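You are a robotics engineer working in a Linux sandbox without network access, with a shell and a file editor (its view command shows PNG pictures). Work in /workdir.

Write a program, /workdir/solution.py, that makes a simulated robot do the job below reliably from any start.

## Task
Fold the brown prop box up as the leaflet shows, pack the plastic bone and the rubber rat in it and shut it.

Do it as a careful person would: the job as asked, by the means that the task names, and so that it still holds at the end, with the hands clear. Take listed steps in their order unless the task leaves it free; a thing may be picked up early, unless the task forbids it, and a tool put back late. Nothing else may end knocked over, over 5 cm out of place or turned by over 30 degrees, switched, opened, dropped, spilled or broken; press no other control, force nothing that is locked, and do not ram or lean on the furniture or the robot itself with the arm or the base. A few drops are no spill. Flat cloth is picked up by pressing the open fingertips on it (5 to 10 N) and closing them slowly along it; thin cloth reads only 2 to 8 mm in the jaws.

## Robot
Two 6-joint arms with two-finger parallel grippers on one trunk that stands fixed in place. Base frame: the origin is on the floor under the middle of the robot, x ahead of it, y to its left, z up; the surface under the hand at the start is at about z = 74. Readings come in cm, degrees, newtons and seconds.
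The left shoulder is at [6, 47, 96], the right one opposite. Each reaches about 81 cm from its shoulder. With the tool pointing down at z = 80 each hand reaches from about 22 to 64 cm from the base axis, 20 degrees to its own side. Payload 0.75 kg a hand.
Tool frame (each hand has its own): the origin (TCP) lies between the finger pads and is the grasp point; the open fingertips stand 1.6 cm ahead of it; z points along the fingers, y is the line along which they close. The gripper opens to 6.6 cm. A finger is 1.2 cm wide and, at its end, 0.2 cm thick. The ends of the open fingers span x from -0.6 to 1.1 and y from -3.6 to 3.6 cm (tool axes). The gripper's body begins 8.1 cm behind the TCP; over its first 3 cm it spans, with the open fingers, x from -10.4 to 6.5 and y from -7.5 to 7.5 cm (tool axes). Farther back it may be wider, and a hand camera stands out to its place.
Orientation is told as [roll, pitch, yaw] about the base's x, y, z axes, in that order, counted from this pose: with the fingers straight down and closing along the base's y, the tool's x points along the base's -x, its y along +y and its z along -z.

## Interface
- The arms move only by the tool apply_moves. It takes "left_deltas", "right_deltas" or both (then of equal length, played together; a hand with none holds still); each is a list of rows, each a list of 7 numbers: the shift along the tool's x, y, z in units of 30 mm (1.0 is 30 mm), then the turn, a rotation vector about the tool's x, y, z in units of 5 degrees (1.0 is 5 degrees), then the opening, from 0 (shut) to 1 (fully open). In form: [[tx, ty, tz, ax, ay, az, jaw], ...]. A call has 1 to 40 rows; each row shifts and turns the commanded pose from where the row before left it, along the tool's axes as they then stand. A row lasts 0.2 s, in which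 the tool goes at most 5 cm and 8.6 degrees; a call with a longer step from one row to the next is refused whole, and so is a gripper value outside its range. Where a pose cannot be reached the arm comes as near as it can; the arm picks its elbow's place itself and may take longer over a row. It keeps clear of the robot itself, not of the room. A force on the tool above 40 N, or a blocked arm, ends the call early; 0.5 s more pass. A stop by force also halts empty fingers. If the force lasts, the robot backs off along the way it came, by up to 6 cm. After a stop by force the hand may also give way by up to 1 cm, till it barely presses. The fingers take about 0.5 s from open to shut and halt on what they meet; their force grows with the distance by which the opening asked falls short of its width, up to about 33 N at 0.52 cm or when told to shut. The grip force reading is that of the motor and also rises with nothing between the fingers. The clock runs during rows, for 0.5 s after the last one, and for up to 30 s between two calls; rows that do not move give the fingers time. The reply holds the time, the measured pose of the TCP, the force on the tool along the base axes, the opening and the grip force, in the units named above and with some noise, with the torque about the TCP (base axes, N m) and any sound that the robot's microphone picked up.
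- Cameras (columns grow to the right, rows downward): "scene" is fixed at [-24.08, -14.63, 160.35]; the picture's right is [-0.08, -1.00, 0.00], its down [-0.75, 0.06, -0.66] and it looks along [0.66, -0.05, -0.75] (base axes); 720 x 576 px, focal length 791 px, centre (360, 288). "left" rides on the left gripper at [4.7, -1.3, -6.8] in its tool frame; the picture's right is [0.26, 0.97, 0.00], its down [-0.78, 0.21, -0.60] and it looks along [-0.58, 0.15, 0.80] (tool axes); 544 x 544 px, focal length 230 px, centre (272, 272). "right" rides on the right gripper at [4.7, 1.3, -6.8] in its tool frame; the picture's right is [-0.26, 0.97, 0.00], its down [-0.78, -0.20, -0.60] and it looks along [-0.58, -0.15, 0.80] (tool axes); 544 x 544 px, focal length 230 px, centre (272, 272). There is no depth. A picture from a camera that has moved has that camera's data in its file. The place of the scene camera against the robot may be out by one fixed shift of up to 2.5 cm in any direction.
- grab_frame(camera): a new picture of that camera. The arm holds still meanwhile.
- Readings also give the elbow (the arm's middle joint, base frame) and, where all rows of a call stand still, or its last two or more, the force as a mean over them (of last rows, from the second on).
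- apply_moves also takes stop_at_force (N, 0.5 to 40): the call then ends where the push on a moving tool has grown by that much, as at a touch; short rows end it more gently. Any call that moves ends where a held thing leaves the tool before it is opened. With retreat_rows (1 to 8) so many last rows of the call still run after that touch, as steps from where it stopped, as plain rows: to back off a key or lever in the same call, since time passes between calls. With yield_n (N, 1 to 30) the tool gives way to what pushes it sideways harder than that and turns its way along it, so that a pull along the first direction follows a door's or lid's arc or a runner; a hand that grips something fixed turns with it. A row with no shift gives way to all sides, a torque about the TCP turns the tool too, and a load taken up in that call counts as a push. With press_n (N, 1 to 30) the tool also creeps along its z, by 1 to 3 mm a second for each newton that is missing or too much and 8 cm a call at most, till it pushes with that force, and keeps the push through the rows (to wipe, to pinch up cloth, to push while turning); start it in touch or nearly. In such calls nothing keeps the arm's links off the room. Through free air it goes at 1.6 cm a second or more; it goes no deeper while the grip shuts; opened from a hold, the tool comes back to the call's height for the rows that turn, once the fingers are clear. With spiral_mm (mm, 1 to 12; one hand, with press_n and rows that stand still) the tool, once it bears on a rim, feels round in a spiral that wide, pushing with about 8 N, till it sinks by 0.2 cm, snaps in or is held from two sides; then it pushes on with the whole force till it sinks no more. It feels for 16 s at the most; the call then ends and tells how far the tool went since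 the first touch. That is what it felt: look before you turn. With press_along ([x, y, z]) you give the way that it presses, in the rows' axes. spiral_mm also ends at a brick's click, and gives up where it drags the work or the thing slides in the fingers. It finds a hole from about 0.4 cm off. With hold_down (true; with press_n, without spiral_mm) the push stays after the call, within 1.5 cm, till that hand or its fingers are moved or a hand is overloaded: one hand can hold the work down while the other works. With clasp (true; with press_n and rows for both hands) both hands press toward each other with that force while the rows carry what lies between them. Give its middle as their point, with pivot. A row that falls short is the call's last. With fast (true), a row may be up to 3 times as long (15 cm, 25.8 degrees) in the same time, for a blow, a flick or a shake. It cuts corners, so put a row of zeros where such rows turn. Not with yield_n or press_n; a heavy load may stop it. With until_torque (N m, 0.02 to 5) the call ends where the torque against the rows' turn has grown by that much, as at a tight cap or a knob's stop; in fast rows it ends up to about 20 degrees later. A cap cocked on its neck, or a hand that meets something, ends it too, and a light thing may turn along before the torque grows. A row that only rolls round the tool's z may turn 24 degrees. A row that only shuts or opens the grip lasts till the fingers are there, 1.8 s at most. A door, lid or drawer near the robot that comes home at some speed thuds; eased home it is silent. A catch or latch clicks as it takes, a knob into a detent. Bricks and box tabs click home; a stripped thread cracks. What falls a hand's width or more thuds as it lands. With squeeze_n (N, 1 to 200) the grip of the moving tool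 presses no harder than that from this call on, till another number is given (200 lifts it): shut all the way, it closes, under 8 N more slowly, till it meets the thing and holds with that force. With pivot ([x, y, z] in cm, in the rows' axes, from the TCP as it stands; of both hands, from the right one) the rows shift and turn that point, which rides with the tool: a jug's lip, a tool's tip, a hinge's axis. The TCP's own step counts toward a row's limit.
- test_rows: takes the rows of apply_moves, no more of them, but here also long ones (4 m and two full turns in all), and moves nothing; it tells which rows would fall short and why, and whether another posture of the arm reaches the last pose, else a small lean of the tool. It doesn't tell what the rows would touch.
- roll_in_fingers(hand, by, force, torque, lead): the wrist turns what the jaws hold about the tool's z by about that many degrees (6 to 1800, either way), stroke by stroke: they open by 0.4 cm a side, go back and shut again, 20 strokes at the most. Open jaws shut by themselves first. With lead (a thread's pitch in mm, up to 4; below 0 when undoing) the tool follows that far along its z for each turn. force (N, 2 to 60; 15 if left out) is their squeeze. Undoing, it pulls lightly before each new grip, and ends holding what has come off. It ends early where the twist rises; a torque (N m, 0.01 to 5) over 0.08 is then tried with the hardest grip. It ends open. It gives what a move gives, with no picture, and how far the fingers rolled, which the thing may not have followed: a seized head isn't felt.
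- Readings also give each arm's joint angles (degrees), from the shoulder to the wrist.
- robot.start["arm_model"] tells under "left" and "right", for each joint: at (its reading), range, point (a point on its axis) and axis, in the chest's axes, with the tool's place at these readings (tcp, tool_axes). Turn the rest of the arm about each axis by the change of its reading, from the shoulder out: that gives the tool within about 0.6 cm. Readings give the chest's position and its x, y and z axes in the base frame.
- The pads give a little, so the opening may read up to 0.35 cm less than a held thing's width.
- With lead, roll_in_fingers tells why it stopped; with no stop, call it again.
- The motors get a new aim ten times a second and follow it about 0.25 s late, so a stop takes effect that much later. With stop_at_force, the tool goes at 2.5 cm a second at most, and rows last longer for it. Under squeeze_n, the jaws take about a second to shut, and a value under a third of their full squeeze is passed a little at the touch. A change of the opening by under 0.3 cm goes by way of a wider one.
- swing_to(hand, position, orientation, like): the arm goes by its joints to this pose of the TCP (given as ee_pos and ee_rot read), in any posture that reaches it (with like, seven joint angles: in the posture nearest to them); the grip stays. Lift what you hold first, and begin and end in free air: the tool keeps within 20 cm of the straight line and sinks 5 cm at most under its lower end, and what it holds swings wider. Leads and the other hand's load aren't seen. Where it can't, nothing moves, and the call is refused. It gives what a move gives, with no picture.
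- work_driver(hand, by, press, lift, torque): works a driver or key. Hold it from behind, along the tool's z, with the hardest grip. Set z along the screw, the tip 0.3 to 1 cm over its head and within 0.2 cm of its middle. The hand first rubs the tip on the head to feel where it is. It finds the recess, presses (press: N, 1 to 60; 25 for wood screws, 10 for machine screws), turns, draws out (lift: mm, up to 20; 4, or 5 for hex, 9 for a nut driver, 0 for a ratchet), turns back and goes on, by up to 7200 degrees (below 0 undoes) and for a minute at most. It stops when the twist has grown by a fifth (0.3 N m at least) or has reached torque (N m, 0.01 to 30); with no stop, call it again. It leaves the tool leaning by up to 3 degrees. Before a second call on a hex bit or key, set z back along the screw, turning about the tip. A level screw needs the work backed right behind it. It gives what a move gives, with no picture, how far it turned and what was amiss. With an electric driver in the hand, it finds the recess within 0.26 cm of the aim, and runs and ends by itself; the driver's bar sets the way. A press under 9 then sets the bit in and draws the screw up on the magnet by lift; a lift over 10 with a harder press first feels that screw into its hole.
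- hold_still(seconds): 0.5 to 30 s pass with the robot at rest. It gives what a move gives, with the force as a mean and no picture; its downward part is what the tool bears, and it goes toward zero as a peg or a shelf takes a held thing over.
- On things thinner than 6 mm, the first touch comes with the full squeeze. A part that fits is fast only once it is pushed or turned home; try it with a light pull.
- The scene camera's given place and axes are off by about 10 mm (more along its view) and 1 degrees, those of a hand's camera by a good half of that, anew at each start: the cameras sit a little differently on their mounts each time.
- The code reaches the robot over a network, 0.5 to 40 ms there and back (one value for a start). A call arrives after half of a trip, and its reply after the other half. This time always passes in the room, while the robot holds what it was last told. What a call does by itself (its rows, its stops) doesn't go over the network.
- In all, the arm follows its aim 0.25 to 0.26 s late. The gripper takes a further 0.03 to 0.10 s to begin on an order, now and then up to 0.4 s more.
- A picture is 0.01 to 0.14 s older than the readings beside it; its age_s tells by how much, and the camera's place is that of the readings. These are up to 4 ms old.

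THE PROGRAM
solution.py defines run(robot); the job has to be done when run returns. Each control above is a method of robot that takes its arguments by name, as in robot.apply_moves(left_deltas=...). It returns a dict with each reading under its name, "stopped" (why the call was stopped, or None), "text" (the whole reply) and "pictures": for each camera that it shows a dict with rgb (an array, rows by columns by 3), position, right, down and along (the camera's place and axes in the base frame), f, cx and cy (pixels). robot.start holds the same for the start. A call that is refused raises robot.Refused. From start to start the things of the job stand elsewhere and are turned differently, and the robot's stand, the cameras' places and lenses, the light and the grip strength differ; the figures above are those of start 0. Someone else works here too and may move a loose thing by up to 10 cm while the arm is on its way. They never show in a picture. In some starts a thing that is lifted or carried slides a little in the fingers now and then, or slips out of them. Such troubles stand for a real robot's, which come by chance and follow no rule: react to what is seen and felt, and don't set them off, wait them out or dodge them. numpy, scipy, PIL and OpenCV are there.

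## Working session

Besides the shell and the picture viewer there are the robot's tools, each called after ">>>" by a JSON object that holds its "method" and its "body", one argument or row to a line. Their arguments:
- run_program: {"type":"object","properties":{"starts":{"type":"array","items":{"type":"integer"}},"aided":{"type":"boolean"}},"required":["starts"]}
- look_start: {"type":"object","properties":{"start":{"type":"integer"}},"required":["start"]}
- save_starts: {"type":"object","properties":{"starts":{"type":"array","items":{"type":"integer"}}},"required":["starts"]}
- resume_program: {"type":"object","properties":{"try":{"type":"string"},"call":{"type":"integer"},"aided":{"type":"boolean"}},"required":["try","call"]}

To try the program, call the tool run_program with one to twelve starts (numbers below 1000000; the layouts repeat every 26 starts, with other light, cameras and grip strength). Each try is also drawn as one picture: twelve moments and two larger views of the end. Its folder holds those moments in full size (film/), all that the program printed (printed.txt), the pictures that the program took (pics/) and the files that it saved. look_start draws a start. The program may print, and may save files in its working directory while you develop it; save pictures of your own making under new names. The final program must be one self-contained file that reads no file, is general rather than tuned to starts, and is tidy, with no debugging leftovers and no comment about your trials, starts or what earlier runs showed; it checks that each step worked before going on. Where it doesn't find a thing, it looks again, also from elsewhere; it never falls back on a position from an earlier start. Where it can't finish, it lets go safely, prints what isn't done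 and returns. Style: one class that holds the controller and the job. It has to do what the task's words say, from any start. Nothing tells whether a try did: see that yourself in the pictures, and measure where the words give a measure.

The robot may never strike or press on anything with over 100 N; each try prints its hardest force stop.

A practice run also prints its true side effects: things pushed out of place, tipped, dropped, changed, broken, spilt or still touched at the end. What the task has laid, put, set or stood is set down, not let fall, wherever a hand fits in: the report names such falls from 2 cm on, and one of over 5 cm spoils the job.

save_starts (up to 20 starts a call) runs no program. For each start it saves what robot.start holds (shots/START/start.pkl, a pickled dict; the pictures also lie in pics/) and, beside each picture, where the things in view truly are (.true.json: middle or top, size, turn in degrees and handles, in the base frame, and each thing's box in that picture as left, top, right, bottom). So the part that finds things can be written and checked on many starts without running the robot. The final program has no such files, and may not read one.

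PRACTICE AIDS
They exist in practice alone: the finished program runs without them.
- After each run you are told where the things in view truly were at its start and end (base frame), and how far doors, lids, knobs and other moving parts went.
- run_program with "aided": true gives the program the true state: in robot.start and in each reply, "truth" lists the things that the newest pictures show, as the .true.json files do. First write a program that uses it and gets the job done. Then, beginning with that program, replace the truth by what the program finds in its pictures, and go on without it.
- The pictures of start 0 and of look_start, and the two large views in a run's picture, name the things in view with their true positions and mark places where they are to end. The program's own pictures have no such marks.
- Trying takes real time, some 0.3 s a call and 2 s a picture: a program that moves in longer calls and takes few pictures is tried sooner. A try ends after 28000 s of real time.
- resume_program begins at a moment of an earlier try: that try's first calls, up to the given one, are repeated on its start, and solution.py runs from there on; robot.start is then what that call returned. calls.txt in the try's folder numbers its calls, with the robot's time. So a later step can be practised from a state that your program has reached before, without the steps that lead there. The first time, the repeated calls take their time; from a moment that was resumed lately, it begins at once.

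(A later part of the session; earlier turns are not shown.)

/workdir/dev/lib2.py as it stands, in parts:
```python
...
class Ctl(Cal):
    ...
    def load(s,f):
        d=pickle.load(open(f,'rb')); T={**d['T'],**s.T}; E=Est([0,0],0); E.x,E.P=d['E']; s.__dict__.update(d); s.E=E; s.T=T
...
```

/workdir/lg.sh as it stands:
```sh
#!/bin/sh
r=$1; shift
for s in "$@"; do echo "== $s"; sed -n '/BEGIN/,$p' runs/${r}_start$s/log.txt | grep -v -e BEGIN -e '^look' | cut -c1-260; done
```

```bash
cd /workdir; cat dev/fit0.py dev/est0.py dev/e8.py dev/e9.py; cat fake.py
```

```text
from model import *
from scipy.ndimage import map_coordinates
def flat_samples(step=.5):
    sil=[];cre=[]
    polys={n:np.array(v[3]) for n,v in PANELS.items()}
    for n,P in polys.items():
        for i in range(len(P)):
            a,b=P[i],P[(i+1)%len(P)]; L=np.linalg.norm(b-a); d=(b-a)/L; nr=A(d[1],-d[0])
            if L<.8: continue
            k=max(1,int(L/step))
            for s in (np.arange(k)+.5)/k:
                if min(s,1-s)*L<.25: continue
                p=a+s*(b-a)
                ins=lambda q:any(cv2.pointPolygonTest(Q.astype(np.float32),tuple(map(float,q)),False)>0 for Q in polys.values())
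                if not any(ins(p+nr*e) for e in (.1,.4,.8)): sil.append([*p,*nr])
                elif ins(p+nr*.05) and n not in('wall top','inner wall') and (nr[0]+nr[1])>0 and abs(p[1]-13.56)>.1: cre.append([*p,*nr])
    return np.array(sil),np.array(cre)
SIL,CRE=flat_samples()
def feats(rgb):
    I=rgb.astype(np.float32)+4
    lum=I.mean(2); ref=np.percentile(lum,85)
    ch=np.log(cv2.GaussianBlur(I[...,0],(0,0),.8)/cv2.GaussianBlur(I[...,1],(0,0),.8))
    dark=cv2.morphologyEx((lum<.36*ref).astype(np.uint8),cv2.MORPH_OPEN,np.ones((7,7),np.uint8))
    dark=cv2.dilate(dark,np.ones((7,7),np.uint8))
    return ch,np.log(lum),dark
def proj(P,R,c,f,cx,cy):
    Q=(P-c)@R.T; return Q[:,:2]/np.maximum(Q[:,2:],.5)*f+[cx-.5,cy-.5],Q
def fit(pic,R,c,sig=(1.2,4.),verbose=False):
    """R,c: camera in the box frame"""
    ch,lum,dark=feats(pic['rgb']); f,cx,cy=pic['f'],pic['cx'],pic['cy']; H,W=ch.shape
    R0,c0=R.copy(),c.copy()
    for it,(rng,sg) in enumerate([(40,14),(40,10),(30,7),(20,5),(14,3),(10,2),(8,1.3),(6,1),(6,1)]):
        rows=[]
        for kind,S in (('s',SIL),('c',CRE)):
            if kind=='c' and it<3: continue
            N=np.c_[S[:,2:],0*S[:,0]]
            P=np.c_[S[:,:2],0*S[:,0]+.3]
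            if kind=='s': P[:,2]=np.where(((c-P)*N).sum(1)>0,0,.3)
            uv,Q=proj(P,R,c,f,cx,cy); T=np.cross(N,[0,0,1])
            t=proj(P+T*.05,R,c,f,cx,cy)[0]-uv; t/=np.linalg.norm(t,axis=1,keepdims=True)+1e-9
            n=np.c_[t[:,1],-t[:,0]]; dn=((proj(P+N*.05,R,c,f,cx,cy)[0]-uv)*n).sum(1)/.05; n*=np.sign(dn)[:,None]; sc=abs(dn)
            ok=(Q[:,2]>2)&(uv[:,0]>3)&(uv[:,0]<W-4)&(uv[:,1]>3)&(uv[:,1]<H-4)
            uv,Q,n,t,sc=uv[ok],Q[ok],n[ok],t[ok],sc[ok]
            d=np.arange(-rng,rng+.1,.5)
            def prof(im,off):
                G=uv[:,None,None]+n[:,None,None]*(d[None,:,None,None]+np.reshape(off,(-1,1,1,1)))+t[:,None,None]*np.array([-2,0,2.])[None,None,:,None]
                return cv2.remap(im,G[...,0].reshape(len(uv),-1).astype(np.float32),G[...,1].reshape(len(uv),-1).astype(np.float32),cv2.INTER_LINEAR,borderMode=cv2.BORDER_REPLICATE).reshape(G.shape[:3]).mean(2)
            if len(uv)==0: continue
            bad=prof(dark.astype(np.float32),0)>.1
            if kind=='s':
                s=(prof(ch,-1)+prof(ch,-2)-prof(ch,1)-prof(ch,2))/2/.04
                if rng<10: s=(prof(ch,-1)-prof(ch,1))/.03
            else:
                w=np.maximum(sc*.35,1.5); lb=cv2.GaussianBlur(lum,(0,0),1.2)
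                s=((prof(lb,w)+prof(lb,-w))/2-prof(lb,0)-.5*abs(prof(lb,w)-prof(lb,-w)))/.025
            s=np.where(bad,0,s).clip(0,None)
            pk=(s>=np.roll(s,1,1))&(s>np.roll(s,-1,1))&(s>1)
            sc_=np.where(pk,np.minimum(s,3)*np.exp(-d**2/2/(sg*2)**2),0)
            j=sc_.argmax(1); good=(sc_.max(1)>.1)&(j>0)&(j<len(d)-1); j=j.clip(1,len(d)-2); i=np.arange(len(j))
            a,b_,c_=s[i,j-1],s[i,j],s[i,j+1]; r=d[j]+.25*(a-c_)/np.minimum(a-2*b_+c_,-1e-6)
            gq=np.c_[n*f/Q[:,2:],-(n*Q[:,:2]).sum(1)*f/Q[:,2]**2]@R   # d pixel / d point
            Pw=Q@R
            J=np.c_[-gq,-np.cross(Pw,gq)*np.pi/180]
            s0=sg*(1 if kind=='s' else np.maximum(1,sc*.12))
            w=1/(1+(r/s0)**2)**(1 if it<3 else 2)/s0**2*.3
            rows.append((J[good],r[good],w[good]))
        J,r,w=[np.concatenate(x) for x in zip(*rows)]
        x0=np.r_[c-c0,VR(R.T@R0)]; Pi=np.diag([1/sig[0]**2]*3+[1/sig[1]**2]*3)
        Hh=J.T@(J*w[:,None]); dx=np.linalg.solve(Hh+Pi,J.T@(w*r)-Pi@x0)
        c=c+dx[:3]; R=(RV(dx[3:])@R.T).T
    return R,c,Hh,(abs(r)<1.5).sum(),np.median(abs(r))
CAMP={'left':A(4.7,-1.3,-6.8),'right':A(4.7,1.3,-6.8)}
TIP=A(.25,0,1.6)
NA=30
ARM_SD=A(*[1,1,1,1.5,2.5,1.5],*[.5]*3,*[.6]*3,*[.08,.15,1,1],*[.3]*8,*[.15]*6)
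def arm_true(h,q,x,want_j=False):
    p,R,ax,pt=fk(h,q); n=np.cross; up=unit(pt[2]-pt[1])
    ms=[(0.8,pt[1]+up*21,1),(0.32,(pt[2]+pt[3])/2,2),(0.41,pt[3]-ax[3]*4,3),(0.72,p-R[:,2]*11.5,5)]
    tau=A(*[sum(m*.0981*ax[j]@n(c-pt[j],[0,0,-1]) for m,c,k in ms if k>=j) for j in range(1,5)])-[8,3.4,0,0]
    p,R,ax,pt=fk(h,q+x[:6])
    scr=lambda ax,pt:np.vstack([n(ax,p-pt).T*np.pi/180,np.array(ax).T])
    Jq=scr(ax,pt)
    Ja=scr(np.array([[1,0,0],[0,1,0],n(ax[0],ax[1]),up,n(up,ax[1]),n(ax[2],ax[3]),n(ax[3],ax[4]),n(ax[4],ax[5])]),pt[[0,0,1,2,2,2,3,3]])
    Jt=np.vstack([np.array([[1,0,0],[0,1,0],[0,0,1],up,ax[3],ax[1]]).T,np.zeros((3,6))])
    J=np.hstack([Jq,np.zeros((6,6)),Jq[:,1:5]*tau,Ja,Jt]); d=J[:,12:]@x[12:]
    return (p+d[:3],RV(d[3:])@R,J) if want_j else (p+d[:3],RV(d[3:])@R)
class Est:
    def __init__(s,o,yaw):
        s.x=np.zeros(2*NA+3); s.x[-3:]=[o[0],o[1],yaw]; s.P=np.diag(np.r_[ARM_SD,ARM_SD,.05,.05,.1]**2)
    def sl(s,h): return slice(0,NA) if h=='left' else slice(NA,2*NA)
    def box(s): return A(*s.x[-3:-1],74),RZ(s.x[-1])
    def camera(s,h,pic,read):
        x=s.x[s.sl(h)]; q=readq(h,read); p0,Rr=fk(h,q)[:2]; p,R,J=arm_true(h,q,x,True)
        Rc=np.array([pic['right'],pic['down'],pic['along']]).T
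        c=p+R@(Rr.T@(pic['position']-p0)+x[6:9]); Rc=R@RV(x[9:12])@Rr.T@Rc
        u,_,vt=np.linalg.svd(Rc); Rc=u@vt
        J[:3]+=np.cross(J[3:].T,c-p).T*np.pi/180; J[:3,6:9]=R; J[3:,9:12]=R
        o,F=s.box(); G=np.zeros((6,len(s.x))); G[:,s.sl(h)]=J
        G[0,-3]=G[1,-2]=G[5,-1]=-1; G[:3,-1]=-np.cross([0,0,1],c-o)*np.pi/180
        return Rc.T@F,F.T@(c-o),np.kron(np.eye(2),F.T)@G
    def update(s,h,pic,read):
        R,c,G=s.camera(h,pic,read); N=np.diag([.03**2]*3+[.07**2]*3)
        R1,c1,Hh,n,med=fit(pic,R,c)
        y=np.r_[c1-c,VR(R1.T@R)]
        if not n>80: return None
        Pi=np.diag([1/1.2**2]*3+[1/16]*3); C=np.linalg.inv(Hh+1e-3*np.eye(6)); y=C@(Hh+Pi)@y
        K=s.P@G.T@np.linalg.inv(G@s.P@G.T+C+N); s.x=s.x+K@y; s.P=s.P-K@G@s.P
        return n,y
def aim(z,y):
    z=unit(z); y=unit(y-z*(z@y)); return np.array([np.cross(y,z),y,z]).T
def lean(az,tilt): return A(np.sin(np.radians(tilt))*np.cos(np.radians(az)),np.sin(np.radians(tilt))*np.sin(np.radians(az)),-np.cos(np.radians(tilt)))
class Cal(Bot):
    def start_est(s):
        o,F=s.frame(); s.E=Est(o,s.T['brown prop box']['yaw']+180)
    def motor(s,h,p,R):
        x=s.E.x[s.E.sl(h)]; pm,Rm=p,R
        for i in range(3):
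            q=ik(h,pm,Rm,s.q[h])
            if q is None: s.say('no ik',h,p); break
            pt,Rt=arm_true(h,q,x); pm=pm+p-pt; Rm=R@Rt.T@Rm
        return pm,Rm
    def true(s,h): return arm_true(h,readq(h,s.last),s.E.x[s.E.sl(h)])
    def W(s,h,pb,Rb,pt=TIP):
        o,F=s.E.box(); R=F@Rb; return s.motor(h,o+F@A(*pb)-R@pt,R)
    def where(s,h,pt=TIP):
        o,F=s.E.box(); p,R=s.true(h); return F.T@(p+R@pt-o)
    def look(s,h):
        u=s.E.update(h,s.pic(h),s.last); s.say('look',h,u)
    def calibrate(s,h,n=7):
        o,F=s.E.box(); rng=np.random.default_rng(3); k=0
        while k<n:
            R=RV(rng.uniform(0,35)*unit([*rng.normal(size=2),0]))@rot([0,0,SG[h]*45+(k/(n-1)-.5)*200])
            look=R@A(-.35,0,.93)
            if look[2]>-.8: continue
            hgt=rng.uniform(8,14); tgt=o+F@A(rng.uniform(-8,4),rng.uniform(-10,12),0)
            p=tgt-look/abs(look[2])*hgt*.7; p[2]=74+hgt; q=ik(h,p,R)
            if margin(q)<8 or q[4]<25 or abs(q[3])>70 or q[2]<25 or p[0]<25: continue
            s.travel(h,p,R,jaw=1); s.look(h); k+=1
    def angles(s): return ' '.join(f"{''.join(w[0] for w in n.split())}={t['now']:.0f}" for n,t in s.T.items() if 'now' in t and abs(t['now'])>.5)+' box '+str(s.T['brown prop box']['centre'])+' '+str(s.T['brown prop box']['yaw'])+' t'+str(s.T['brown prop box']['tilt'])
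    def store(s): pickle.dump(dict(x=s.E.x,P=s.E.P,cmd=s.cmd,q=s.q,jaw=s.jaw,T=s.T,calls=s.calls),open(f'state{s.calls}.pkl','wb'))
    def load(s,f):
        d=pickle.load(open(f,'rb')); s.E=Est([0,0],0); s.E.x,s.E.P,s.cmd,s.q,s.jaw,s.calls=d['x'],d['P'],d['cmd'],d['q'],d['jaw'],d['calls']; s.T={**d['T'],**s.T}
    def to(s,h,pb,Rb,pt=TIP,fix=0,**kw):
        r=s.path(h,[s.W(h,pb,Rb,pt)],quiet=True,**kw)
        for i in range(fix):
            e=s.E.box()[1]@(A(*pb)-s.where(h,pt))
            if abs(e).max()<.07: break
            r=s.go(h,s.cmd[h][0]+e,quiet=True)
        s.say(f'#{s.calls}',h[0],'aim',A(*pb),'at',s.where(h,pt),'F',r[h+'_force'],s.angles())
        return r
def variant():
    d=os.path.dirname(os.getcwd()); n=os.path.basename(os.getcwd())
    return int(n.split('start')[1].split('_')[0])//26
def run(robot):
    b=begin(robot,6); v=variant()
    if v<2:
        ln=[0,28][v]
        def S(x,z,phi,w,F=0):
            R=RY(phi)@aim(lean(90,ln),A(-1,0,0))
            return Way(A(x,-4,z+.6*np.sin(np.radians(ln)))+R[:,1]*(w/2+.15),R,F=(0,0,-F),jaw=min(1,w/6.59),pt=TIP)
        b.swing(right=S(-7.4,6,-3,6.5)); b.mv(right=S(-7.4,1.3,-3,6.5)); b.mv(right=S(-7.4,.3,-3,6.5,4),step=.5); b.pic('right')
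        b.mv(right=S(-7.4,.3,-2.5,6.5,10))
        b.mv(right=S(-7.4,.3,-2.5,5.0,10),squeeze_n=10); b.wait(.5); b.pic('right')
        for phi in (0,3,8,16,24): b.mv(right=S(-7.4,.3,phi,5.0,10))
        b.pic('right')
        b.mv(right=S(-7.4,.3,24,6.5,10)); b.wait(3)
    else:
        h,hold,edge,az,lev={2:('right',(11,2),(-13.05,-2),0,21.2),3:('right',(0,2),(0,-33.95),90,25.3),4:('left',(0,2),(0,18.82),-90,10.15),5:('left',(-4,0),(-10.3,14.28),-90,5.95)}[v]
        o='left' if h=='right' else 'right'
        Rh=aim(lean(-55 if o=='left' else 70,48 if v==2 else 28),A(-1,0,0))
        b.swing(**{o:Way((*hold,6),Rh,jaw=0)}); b.mv(**{o:Way((*hold,1.5))}); b.mv(**{o:Way((*hold,.6),F=(0,0,-14))},step=.5)
        d=lean(az,90); tilt=28 if v==2 else 55; e=A(*edge,.12); up=A(0,0,1)
        R=aim(lean(az,tilt),-d); pt=A(.25,3.4,1.6)
        if v==4: R=aim(lean(az,tilt),d); pt=A(.25,-3.4,1.6)
        if v==3: R=aim(lean(az,tilt),-d)
        b.swing(**{h:Way(e-d+6*up,R,jaw=1,pt=pt)}); b.mv(**{h:Way(e-d+up)}); b.mv(**{h:Way(e-d*.8,F=-up)},step=.5); b.pic(h)
        b.mv(**{h:Way(e,F=3*d-.5*up)},step=.3); b.pic(h)
        P=lambda a,r=lev:e+d*(lev-r*np.cos(np.radians(a)))+up*r*np.sin(np.radians(a))
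        a1=np.degrees(2.5/lev)
        b.mv(**{h:[Way(P(a1*t),F=3*d) for t in (.2,.5,1)]}); b.pic(h)
        b.mv(**{h:Way(P(a1)-d*1.5)},learn=0); b.pic(h)
        b.mv(**{h:[Way(e-d*1.5+up*.1),Way(e+d*1.5+up*.1)]},step=.7,learn=0); b.pic(h)
        if v==2:
            b.mv(left=[Way((11,2,3)),Way((0,2,4)),Way((-3,3,.6),F=(0,0,-14))]); lev=4.9
        for a in (30,60,90,115):
            if v==3 and a>60: break
            b.mv(**{h:[Way(P(t,lev-1.2)) for t in (a-20,a-10,a)]},step=1,learn=0); b.mv(**{h:[Way(P(t,lev-1.2)) for t in (a-15,max(a-30,8),max(a-45,8))]},step=1,learn=0)
            if a in(60,115): b.pic('scene')
        b.wait(10)
    b.pic('scene'); b.save()
def run(robot):
    b=begin_right(robot); v=variant(); lam,sq=[(22,6),(22,11),(10,6),(15,4)][v]
    f=best_flap(b,'right',(-8.15,0),(-1,0),(0,1),4.9,(-3,0),(lam,)); f.fold(sq)
    for phi,hold in [[(0,0),(0,20),(20,0),(20,0),(35,0)],[(10,0),(20,0),(20,10),(30,0)],[(22,0)],[(22,0)]][v]: f.bend(phi,hold)
    f.leave(); b.pic('right'); b.sync()
    for a in [((8.15,0),(1,0),(0,1),4.9,(-4,0)),((-7.7,-23.5),(-1,0),(0,1),3.98,(0,)),((7.7,-23.5),(1,0),(0,1),3.98,(0,)),((0,-29.84),(0,-1),(1,0),4.11,(0,))]:
        f=best_flap(b,'right',*a,(lam,12) if a[3]>4.5 else (lam,)); f.fold(sq); f.bend(22 if a[3]>4.5 else 30); f.leave(); b.pic('right'); b.sync()
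    b.travel('right',PARK['right'],rot([0,0,0])); b.pic('scene'); b.wait(20); b.save()
import sys,pickle,os,json,numpy as np
src=open('/workdir/solution.py').read(); S=int(sys.argv[1])
os.makedirs(f'/tmp/fk_start{S}',exist_ok=True); os.chdir(f'/tmp/fk_start{S}')
g={}; exec(compile(src,'solution.py','exec'),g)
class R:
    class Refused(Exception): pass
    def __init__(s):
        s.start=pickle.load(open(f'/workdir/shots/{S%26}/start.pkl','rb')); s.st=dict(s.start)
        tr=json.load(open(f'/workdir/shots/{S%26}/pics/000_scene.true.json')); s.start['truth']=tr if isinstance(tr,list) else tr['things']
        s.P={h:(np.array(s.start[h+'_ee_pos']),g['rot'](s.start[h+'_ee_rot'])) for h in('left','right')}; s.q={h:g['readq'](h,s.start) for h in s.P}
        s.st.update(stopped=None,text='clock: 0'); s.n=0
    def apply_moves(s,**k):
        s.st=dict(s.st); s.n+=1
        for h in s.P:
            for r in k.get(h+'_deltas',[]):
                r=np.array(r); assert np.linalg.norm(r[:3])*3<=5 and np.linalg.norm(r[3:6])*5<=8.6 and 0<=r[6]<=1,r
                p,Rr=s.P[h]; s.P[h]=(p+Rr@r[:3]*3,Rr@g['RV'](r[3:6]*5)); s.q[h]=g['ik'](h,*s.P[h],s.q[h]); s.st[h+'_grip_width']=r[6]*6.59
                if g['margin'](s.q[h])<0: print('OUT',h,s.n,s.P[h][0],s.q[h])
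            s.st[h+'_ee_pos']=list(s.P[h][0]); s.st[h+'_ee_rot']=list(g['rpy'](s.P[h][1])); q=s.q[h]*[g['SG'][h],1,1,g['SG'][h],1,g['SG'][h]]; s.st[h+'_joint angles']=[q[0],q[1],0,*q[2:]]
        s.st['clock']+=.5+.2*max(len(k.get(h+'_deltas',[])) for h in s.P)
        return s.st
    def hold_still(s,seconds): return s.st
    def grab_frame(s,camera): return s.start
g['Est'].update=lambda *a:None
g['run'](R()); print(''.join(open('log.txt').readlines()[-int(sys.argv[2]):]))
```

View /workdir/start0/pics/000_scene.png

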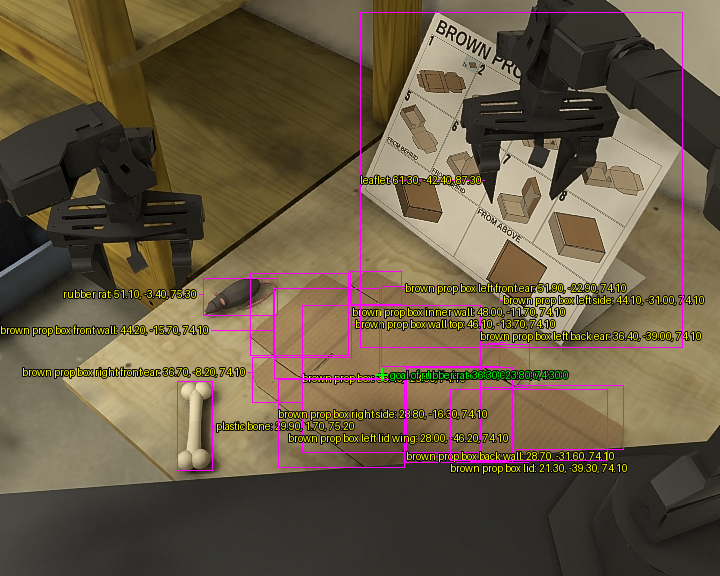

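```bash
cd /workdir; ls runs; ls runs/012_start5 runs/012_start5/film; cat shots/5/*scene.true.json | head -c 5000; ls v
```

```text
003_start0
004_start15
004_start5
005_start9
006_start1
006_start16
007_start1
008_start103
008_start129
008_start155
008_start25
008_start51
008_start77
009_start1
009_start25
009_start51
010_start103
010_start129
010_start155
010_start25
010_start51
010_start77
011_start103
011_start129
011_start155
011_start25
011_start51
011_start77
012_start31
012_start5
012_start57
012_start83
runs/012_start5:
calls.txt
film
film.png
log.pkl
log.txt
pics
printed.txt
rec.pkl
solution.py
state15.pkl

runs/012_start5/film:
00_0s.png
01_16s.png
02_31s.png
03_48s.png
04_82s.png
05_102s.png
06_115s.png
07_139s.png
08_164s.png
09_196s.png
10_234s.png
11_265s.png
a.png
blank.npy
blank.png
leaf.png
m0.png
m1.png
m2.png
maps.png
s0.pngcat: 'shots/5/*scene.true.json': No such file or directory
```

```bash
cd /workdir; ./lg.sh 011 25 51 77 103 | cut -c1-200
```

```text
== 25
#29  r (-10.5,-4.5,5.7) e(0.3,-0.5,-0.1) F(-9,-13,4) w6.6 |  B(0.0,0.0)0 
#30  r (-10.9,-4.1,1.1) e(-0.1,-0.1,0.0) F(5,4,5) w6.6 |  B(0.0,0.0)0 
#31  r (-11.1,-4.2,0.3) e(-0.3,-0.2,0.2) F(-4,-4,19) w6.6 |  B(0.0,0.0)0 
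#33  r (-11.1,-4.1,0.3) e(-0.3,-0.1,0.2) F(-14,-16,19) w6.5 |  B(0.0,0.0)0 
#34  r (-10.3,-4.0,0.3) e(-0.3,0.0,0.2) F(-9,-12,18) w5.2 |  B(0.1,0.1)-1 
#35 wait 0.5  B(0.1,0.1)-1
#37  r (-10.3,-4.0,0.4) e(-0.2,0.0,0.1) F(-12,-15,17) w5.1 | rs=3 B(0.2,0.1)-1 
#38  r (-10.3,-4.0,0.6) e(-0.3,0.0,0.1) F(-12,-14,15) w5.1 | rs=6 B(0.2,0.1)-1 
#39  r (-10.2,-4.0,0.8) e(-0.1,0.0,0.1) F(-13,-15,18) w4.9 | rs=1 B(0.2,0.1)-1 
#40  r (-10.1,-3.9,1.1) e(-0.1,0.1,0.1) F(-15,-17,18) w4.9 | rs=1 B(0.2,0.1)-1 
#41  r (-10.0,-3.9,1.4) e(-0.1,0.1,0.1) F(-17,-17,17) w4.8 | rs=1 B(0.2,0.2)-1 
#43  r (-10.2,-3.7,1.8) e(0.3,0.3,0.1) F(18,17,0) w6.5 | rs=1 fw=1 B(0.8,0.3)-1 
#44 wait 3 rs=1 fw=1 B(0.7,0.3)-1
== 51
#29  r (-10.7,-4.2,5.8) e(0.1,-0.2,-0.3) F(-9,-10,6) w6.6 |  B(0.0,0.0)0 
#30  r (-10.8,-4.0,1.4) e(0.0,0.0,-0.1) F(-8,-9,7) w6.6 |  B(0.0,0.0)0 
#31  r (-10.6,-3.9,0.8) e(0.2,0.1,0.4) F(-7,-10,20) w6.6 |  B(0.0,0.0)0 
#33  r (-10.6,-4.0,0.7) e(0.2,0.0,0.3) F(-12,-11,19) w6.6 |  B(0.0,0.0)0 
#34  r (-10.3,-3.9,0.7) e(-0.2,0.1,0.2) F(-15,-11,21) w5.6 |  B(-0.1,0.1)0 
#35 wait 0.5  B(-0.1,0.2)0
#37  r (-10.2,-3.9,0.8) e(-0.2,0.1,0.2) F(-15,-10,19) w5.6 | rs=2 B(-0.1,0.2)0 
#38  r (-10.2,-3.9,0.9) e(-0.2,0.1,0.2) F(-14,-11,18) w5.5 | rs=6 B(-0.1,0.2)0 
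#39  r (-10.2,-3.9,1.2) e(-0.1,0.1,0.2) F(-14,-8,18) w5.5 | rs=12 B(0.0,0.2)0 
#40  r (-10.0,-3.9,1.5) e(-0.1,0.1,0.2) F(-15,-10,19) w5.5 | rs=21 B(0.0,0.2)0 
#41  r (-9.8,-3.9,1.9) e(0.0,0.1,0.2) F(-16,-10,19) w5.4 | rs=30 B(0.0,0.2)0 
#43  r (-10.1,-4.0,2.1) e(0.4,0.0,0.1) F(16,12,-1) w6.5 | rs=10 B(0.3,0.1)0 
#44 wait 3 rs=10 B(0.2,0.1)0
== 77
#29  l (-5.4,25.8,23.4) e(-16.2,23.9,17.1) F(5,-8,3) w0.0 |  B(0.0,0.0)0 stopped in row 8 (left hand): the force on the tool passed its limit at 40 N (the readings are from after the stop); the comman
== 103
#29  l (0.2,2.3,6.2) e(0.2,0.3,0.2) F(-13,17,5) w0.0 |  B(0.0,0.0)0 
#30  l (0.2,1.9,1.6) e(0.2,-0.1,0.1) F(-13,17,6) w0.0 |  B(0.0,0.0)0 
#31  l (-0.1,2.0,0.4) e(-0.1,0.0,-0.2) F(12,-13,16) w0.0 |  B(0.0,0.0)0 
#32  r (0.0,-34.9,6.0) e(0.0,0.1,-0.1) F(-13,3,5) w6.6 |  B(0.0,0.0)0 
#33  r (0.2,-34.8,1.3) e(0.2,0.1,0.2) F(-12,2,8) w6.6 |  B(0.0,0.0)0 
#34  r (0.1,-34.7,0.4) e(0.1,0.0,0.3) F(-15,0,14) w6.5 |  B(0.0,0.0)0 
#36  r (0.1,-33.8,0.4) e(0.1,0.2,0.3) F(11,-10,-9) w6.6 |  B(0.0,0.0)0 
#38  r (0.1,-33.6,2.9) e(0.1,0.2,0.2) F(13,-10,-9) w6.6 | bw=2 l=4 lf=1 B(0.0,0.0)0 
#40  r (-0.2,-35.0,2.6) e(-0.2,0.3,0.0) F(-12,5,6) w6.6 | lf=1 B(0.0,0.0)0 
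#42  r (0.4,-33.7,0.4) e(0.4,-1.2,0.2) F(10,-17,-8) w6.6 |  B(0.1,0.1)0 
#44  r (0.3,-30.0,12.5) e(0.3,-0.4,0.3) F(-1,-6,-6) w6.6 | bw=6 l=29 lf=4 B(0.1,0.1)0 
#45  r (0.4,-33.4,3.6) e(0.4,-0.8,0.1) F(-9,-7,8) w6.6 | l=8 lf=4 B(0.1,0.1)0 
#46  r (-0.2,-20.9,20.8) e(-0.2,-0.2,-0.2) F(3,-1,-7) w6.6 | l=8 lf=1 B(0.1,0.2)0 
#47  r (0.0,-31.9,6.3) e(0.0,0.1,-0.1) F(-11,1,6) w6.6 | l=8 lf=1 B(0.1,0.2)0 
#49 wait 10 l=8 lf=1 B(0.1,0.2)0
```

```bash
cd /workdir; ls runs/011_start103/pics runs/011_start51/pics shots/5; cat shots/5/pics/000_scene.true.json | python3 -c "
import json,sys
d=json.load(sys.stdin); d=d if isinstance(d,list) else d['things']
for t in d: print(json.dumps(t)[:330])"
```

```text
runs/011_start103/pics:
000_left.json
000_left.png
000_right.json
000_right.png
000_scene.json
000_scene.png
004_left.json
004_left.png
006_left.json
006_left.png
008_left.json
008_left.png
011_left.json
011_left.png
013_left.json
013_left.png
016_left.json
016_left.png
020_right.json
020_right.png
022_right.json
022_right.png
024_right.json
024_right.png
027_right.json
027_right.png
029_right.json
029_right.png
031_right.json
031_right.png
034_scene.json
034_scene.png
043_right.json
043_right.png
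045_right.json
045_right.png
048_right.json
048_right.png
050_right.json
050_right.png
052_right.json
052_right.png
060_scene.json
060_scene.png
063_scene.json
063_scene.png

runs/011_start51/pics:
000_left.json
000_left.png
000_right.json
000_right.png
000_scene.json
000_scene.png
004_left.json
004_left.png
006_left.json
006_left.png
008_left.json
008_left.png
011_left.json
011_left.png
013_left.json
013_left.png
016_left.json
016_left.png
020_right.json
020_right.png
022_right.json
022_right.png
024_right.json
024_right.png
027_right.json
027_right.png
029_right.json
029_right.png
031_right.json
031_right.png
034_scene.json
034_scene.png
039_right.json
039_right.png
043_right.json
043_right.png
050_right.json
050_right.png
054_scene.json
054_scene.png

shots/5:
pics
start.pkl
{"name": "brown prop box", "centre": [38.4, -9.1, 74.1], "size": [16.3, 17.3, 0.3], "yaw": 166.0, "tilt": 0, "foot_top_z": [74.0, 74.3], "box": [255, 275, 378, 359]}
{"name": "plastic bone", "centre": [41.1, 16.5, 75.2], "size": [12.4, 4.0, 2.4], "yaw": 2.0, "tilt": 0, "foot_top_z": [74.0, 76.4], "box": [288, 204, 355, 227]}
{"name": "brown prop box inside", "top": [38.3, -9.2, 74.3], "size": [13.6, 13.6], "yaw": 166.0}
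{"name": "rubber rat", "centre": [59.1, 7.3, 75.3], "size": [11.1, 4.6, 2.7], "yaw": 78.0, "tilt": 0, "foot_top_z": [73.9, 76.6], "box": [415, 218, 441, 258]}
{"name": "brown prop box right side", "centre": [28.0, -6.5, 74.1], "moves": "turns", "axis": [0.24, 0.97, 0.0], "pivot": [30.4, -7.1, 74.1], "now": 0.0, "shut_open": [90.0, 0.0], "box": [223, 274, 279, 350]}
{"name": "brown prop box back wall", "centre": [35.7, -19.9, 74.1], "moves": "turns", "axis": [-0.97, 0.24, 0.0], "pivot": [36.3, -17.5, 74.1], "now": -0.0, "shut_open": [90.0, 0.0], "box": [248, 350, 368, 385]}
{"name": "brown prop box right back ear", "centre": [25.4, -17.3, 74.1], "handles": [[25.3, -19.4, 74.1]], "moves": "turns", "axis": [-0.97, 0.24, 0.0], "pivot": [26.0, -14.6, 74.1], "now": 0.0, "shut_open": [90.0, 0.0], "box": [218, 346, 254, 379]}
{"name": "brown prop box front wall", "centre": [41.0, 1.7, 74.1], "moves": "turns", "axis": [0.97, -0.24, 0.0], "pivot": [40.4, -0.6, 74.1], "now": -0.0, "shut_open": [90.0, 0.0], "box": [279, 257, 380, 280]}
{"name": "brown prop box left side", "centre": [48.7, -11.6, 74.1], "moves": "turns", "axis": [-0.24, -0.97, 0.0], "pivot": [46.3, -11.0, 74.1], "now": 0.0, "shut_open": [90.0, 0.0], "box": [368, 282, 407, 360]}
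{"name": "brown prop box right front ear", "centre": [30.8, 4.4, 74.1], "handles": [[31.7, 6.5, 74.1]], "moves": "turns", "axis": [0.97, -0.24, 0.0], "pivot": [30.0, 1.6, 74.1], "now": -0.0, "shut_open": [90.0, 0.0], "box": [251, 253, 284, 276]}
{"name": "brown prop box wall top", "centre": [41.7, 4.5, 74.1], "moves": "turns", "axis": [0.97, -0.24, 0.0], "pivot": [41.6, 4.1, 74.1], "now": -0.0, "shut_open": [90.0, 0.0], "box": [287, 255, 378, 262]}
{"name": "brown prop box left back ear", "centre": [46.0, -22.3, 74.1], "handles": [[44.5, -24.1, 74.1]], "moves": "turns", "axis": [-0.97, 0.24, 0.0], "pivot": [46.7, -19.7, 74.1], "now": 0.0, "shut_open": [90.0, 0.0], "box": [367, 356, 401, 389]}
{"name": "brown prop box inner wall", "centre": [42.4, 7.1, 74.1], "handles": [[42.7, 8.7, 74.1]], "moves": "turns", "axis": [0.97, -0.24, 0.0], "pivot": [41.8, 4.8, 74.1], "now": 0.0, "shut_open": [90.0, 0.0], "box": [287, 238, 378, 259]}
{"name": "brown prop box left front ear", "centre": [51.3, -0.7, 74.1], "handles": [[50.9, 1.8, 74.1]], "moves": "turns", "axis": [0.97, -0.24, 0.0], "pivot": [50.7, -3.5, 74.1], "now": -0.0, "shut_open": [90.0, 0.0], "box": [379, 259, 407, 283]}
{"name": "brown prop box lid", "centre": [33.1, -30.1, 74.1], "moves": "turns", "axis": [-0.97, 0.24, 0.0], "pivot": [35.1, -22.2, 74.1], "now": 0.0, "shut_open": [90.0, 0.0], "box": [218, 376, 362, 493]}
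{"name": "brown prop box right lid wing", "centre": [23.7, -28.1, 74.1], "handles": [[22.1, -28.9, 74.1]], "moves": "turns", "axis": [0.24, 0.97, 0.0], "pivot": [25.7, -28.3, 74.1], "now": 0.0, "shut_open": [90.0, 0.0], "box": [191, 380, 249, 476]}
```

```bash
cd /workdir; python3 -c "
import cv2,numpy as np
ims=[cv2.imread(f'runs/011_start51/pics/{n}_right.png') for n in ('039','043','050')]+[cv2.imread(f'runs/011_start103/pics/{n}_right.png') for n in ('043','045','048')]
g=lambda i:(255*(i/255.)**.6).astype(np.uint8)
cv2.imwrite('v/a.png',np.vstack([np.hstack([g(i) for i in ims[:3]]),np.hstack([g(i) for i in ims[3:]])]))"
```

```text
(no output)
```

View /workdir/v/a.png

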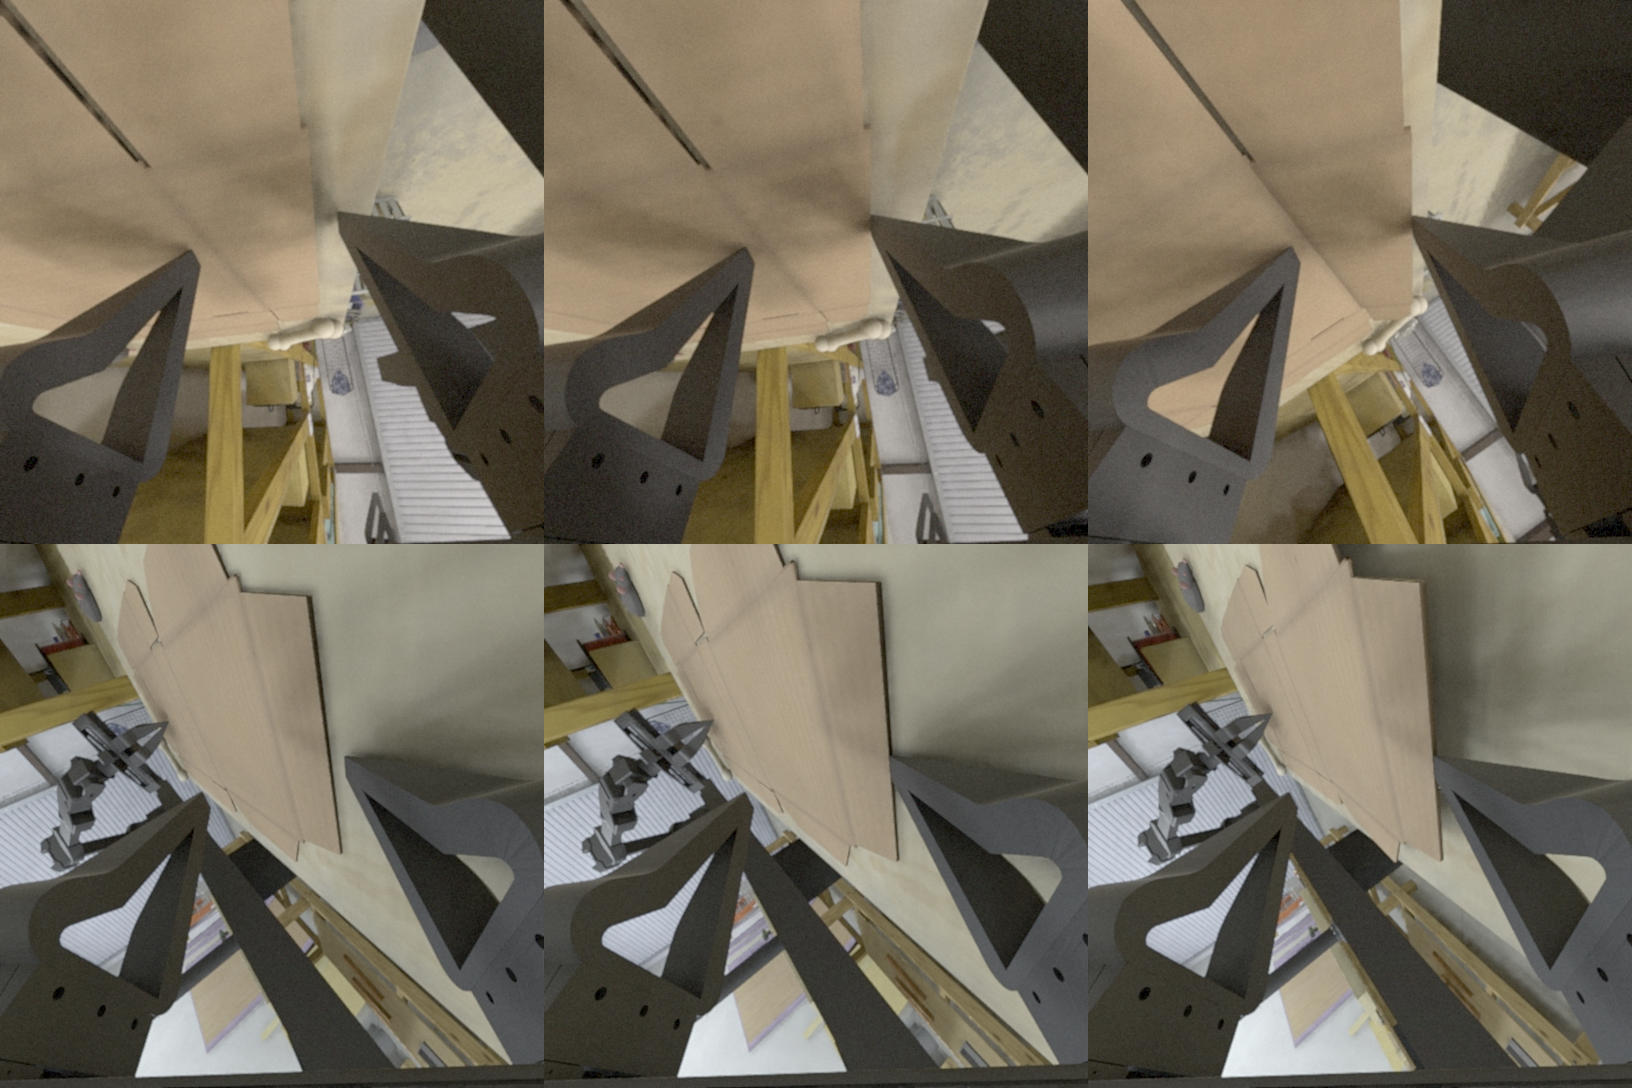

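View /workdir/v/leaf.png

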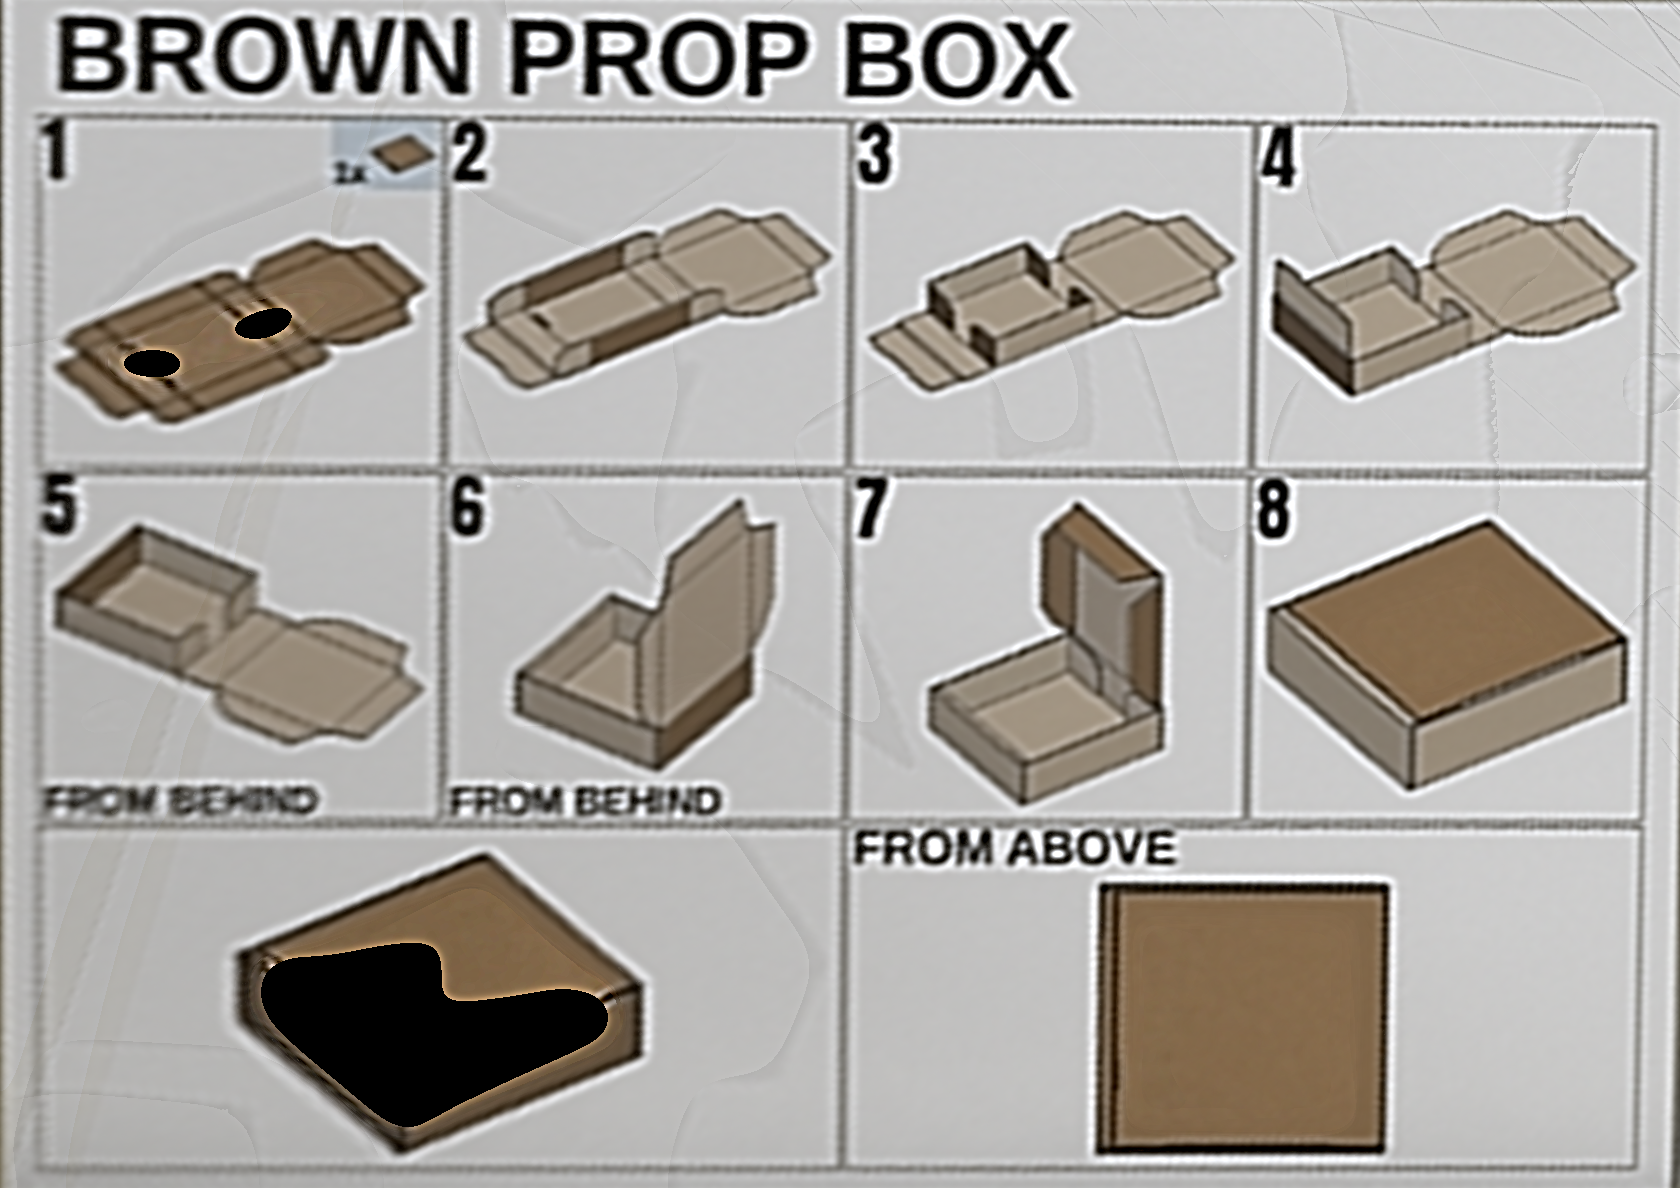

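```bash
cd /workdir; ./lg.sh 012 31 57 | grep -e == -e FLAP -e touch -e ' bite' -e stroke0 | cut -c1-150; python3 - <<'E'
import pickle
d=pickle.load(open('/workdir/shots/5/start.pkl','rb')); print(d.keys()); print(d['text'][:1500])
E
```

```text
== 31
FLAP (-8.15, 0) [-8.15 -3.    0.  ] [-0. -1.  0.] 22 -1 10.667326096662237
#18 touch r (-10.1,-3.0,0.0) e(0.0,0.0,-0.1) F(-5,-20,4) w5.5 |  B(0.1,0.0)0 
#19 bite r (-10.2,-3.0,-0.1) e(-0.2,0.0,-0.2) F(-5,-13,11) w5.0 |  B(0.2,0.1)0 
#20 stroke0 a46 w5.2 r (-9.6,-2.9,1.7) e(-0.3,0.1,-0.3) F(-14,-23,13) w4.6 |  B(0.2,0.1)0 
FLAP (8.15, 0) [8.15 0.   0.  ] [0. 1. 0.] 12 1 14.389683559989408
#39 touch r (9.9,-0.1,0.2) e(-0.2,-0.1,0.0) F(18,20,-7) w5.6 |  B(-0.3,0.0)0 
#40 bite r (9.9,-0.2,0.1) e(-0.1,-0.2,-0.1) F(11,12,-1) w4.9 | ls=1 B(-0.7,-0.2)0 
#41 stroke0 a46 w5.2 r (9.2,-0.3,1.8) e(-0.1,-0.3,-0.2) F(5,6,11) w4.6 | ls=1 B(-0.8,-0.2)0 
FLAP (-7.7, -23.5) [ -7.7 -23.5   0. ] [-0. -1.  0.] 22 -1 30.6913598060571
#53 touch r (-9.9,-23.4,4.2) e(-0.7,0.1,3.9) F(0,4,7) w5.8 |  B(0.0,0.0)0 right hand out of reach, approached as far as the arm can: row 1 (row 1: the
#54 bite r (-9.8,-23.6,3.4) e(-0.6,-0.1,3.2) F(-2,-3,6) w4.5 |  B(0.0,0.0)0 right hand out of reach, approached as far as the arm can: row 2 (row 2: t
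#55 stroke0 a48 w4.3 r (-9.7,-23.9,2.5) e(-1.2,-0.1,0.9) F(-6,-10,5) w3.9 |  B(0.0,0.0)0 right hand out of reach, approached as far as the arm can: ro
FLAP (7.7, -23.5) [  7.7 -23.5   0. ] [-0. -1.  0.] 22 -1 30.12735356143814
#67 touch r (9.1,-23.2,0.2) e(-0.1,0.3,0.0) F(10,8,-8) w4.7 |  B(-0.1,0.0)-1 
#68 bite r (9.0,-23.3,0.1) e(-0.1,0.2,-0.1) F(14,11,-5) w3.9 | llw=1 B(-0.2,0.1)-1 
#69 stroke0 a48 w4.3 r (8.4,-23.4,1.5) e(-0.1,0.1,-0.2) F(5,4,9) w3.6 | llw=1 B(-0.3,-0.1)-2 
FLAP (0, -29.84) [  0.   -29.84   0.  ] [-1. -0.  0.] 22 -1 30.20130708539792
#81 touch r (-0.1,-31.4,0.1) e(-0.1,0.0,-0.1) F(-7,-5,6) w4.7 |  B(0.0,0.1)0 
#82 bite r (-0.1,-31.4,0.0) e(-0.1,-0.1,-0.2) F(-8,-4,15) w4.5 | lf=1 B(-0.1,0.2)0 
#83 stroke0 a48 w4.4 r (0.1,-31.1,1.8) e(0.1,-0.4,0.1) F(-1,0,2) w4.6 | lf=17 B(-0.1,0.5)0 stopped in row 11 (right hand): the held thing left the too
== 57
FLAP (-8.15, 0) [-8.15 -3.    0.  ] [-0. -1.  0.] 10 -1 18.532754343194085
#18 touch r (-10.7,-3.1,0.1) e(-0.7,-0.1,-0.1) F(-9,-18,8) w5.5 |  B(0.0,0.0)0 
#19 bite r (-10.4,-3.1,0.0) e(-0.3,-0.1,-0.2) F(-7,-12,13) w5.0 |  B(0.0,0.0)0 
#20 stroke0 a46 w5.2 r (-9.6,-3.0,1.7) e(-0.3,0.0,-0.3) F(-2,-1,13) w4.5 | rs=1 B(0.2,0.1)0 
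FLAP (8.15, 0) [8.15 0.   0.  ] [0. 1. 0.] 10 1 14.366488240479221
#32 touch r (10.0,0.1,0.1) e(-0.1,0.1,0.0) F(19,20,-6) w5.4 |  B(-0.3,-0.1)1 
#33 bite r (9.9,0.0,0.1) e(-0.2,0.0,-0.1) F(8,9,-1) w4.8 |  B(-0.7,-0.1)1 
#34 stroke0 a46 w5.2 r (9.2,-0.2,1.8) e(-0.1,-0.2,-0.2) F(1,1,14) w4.5 |  B(-0.8,-0.2)1 
FLAP (-7.7, -23.5) [ -7.7 -23.5   0. ] [-0. -1.  0.] 10 -1 15.745371309126838
#46 touch r (-9.8,-23.5,5.6) e(-0.6,0.0,5.4) F(1,3,7) w5.8 |  B(0.0,0.0)0 right hand out of reach, approached as far as the arm can: row 1 (row 1: the
#47 bite r (-9.9,-23.5,5.5) e(-0.6,0.0,5.4) F(2,1,4) w4.9 |  B(0.0,0.0)0 right hand out of reach, approached as far as the arm can: row 1 (row 1: the 
#48 stroke0 a48 w4.3 r (-9.8,-23.9,1.2) e(-1.3,-0.2,-0.4) F(-4,-5,5) w4.0 |  B(0.0,0.0)0 right hand out of reach, approached as far as the arm can: ro
FLAP (7.7, -23.5) [  7.7 -23.5   0. ] [-0. -1.  0.] 10 -1 16.6974403436609
#60 touch r (9.2,-23.4,0.3) e(0.1,0.1,0.0) F(14,9,-7) w4.5 |  B(-0.1,0.1)0 
#61 bite r (9.2,-23.4,0.1) e(0.0,0.1,-0.1) F(10,7,-3) w3.9 | llw=1 B(-0.2,0.2)-1 
#62 stroke0 a48 w4.3 r (8.6,-23.4,1.5) e(0.1,0.1,-0.2) F(8,4,11) w3.5 | llw=1 B(-0.2,0.2)-1 
FLAP (0, -29.84) [  0.   -29.84   0.  ] [-1. -0.  0.] 10 -1 16.563906376250504
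#74 touch r (-0.3,-31.4,0.1) e(-0.3,-0.1,-0.1) F(-10,-8,6) w4.8 |  B(0.0,0.2)0 
#75 bite r (-0.3,-31.4,0.1) e(-0.3,-0.1,-0.1) F(-7,-5,10) w4.7 | lf=1 B(-0.1,0.3)0 
#76 stroke0 a48 w4.4 r (-0.1,-30.7,1.5) e(-0.1,0.0,-0.2) F(-10,-11,14) w3.6 |  B(0.0,0.1)0 
dict_keys(['stopped', 'text', 'clock', 'left_ee_pos', 'left_ee_rot', 'left_force', 'left_torque', 'left_grip_width', 'left_grip_force', 'left_joint angles', 'left_elbow', 'right_ee_pos', 'right_ee_rot', 'right_force', 'right_torque', 'right_grip_width', 'right_grip_force', 'right_joint angles', 'right_elbow', 'chest position', 'chest axes', 'pictures', 'arm_model'])
clock: 0.0
left_ee_pos: [31.72, 15.72, 106.51]
left_ee_rot: [0.5, 0.5, 0.0]
left_force: [0.0, -0.1, -0.1]
left_torque: [-0.03, -0.02, -0.01]
left_grip_width: 6.59
left_grip_force: 0.1
left_joint angles: [50.5, 9.5, 0.0, 76.9, 0.1, 94.4, 50.4]
left_elbow: [12.92, 38.7, 124.61]
right_ee_pos: [33.94, -10.02, 103.55]
right_ee_rot: [-0.7, 0.5, 0.1]
right_force: [0.6, 0.0, 0.4]
right_torque: [0.04, -0.06, 0.0]
right_grip_width: 6.59
right_grip_force: 0.1
right_joint angles: [52.9, 21.9, 0.0, 64.5, 0.0, 94.5, 52.8]
right_elbow: [16.09, -33.71, 121.59]
chest position: [0.01, -0.01, 96.03]
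chest axes: [[1.0, 0.0, 0.0], [0.0, 1.0, 0.0], [0.0, 0.0, 1.0]]
```

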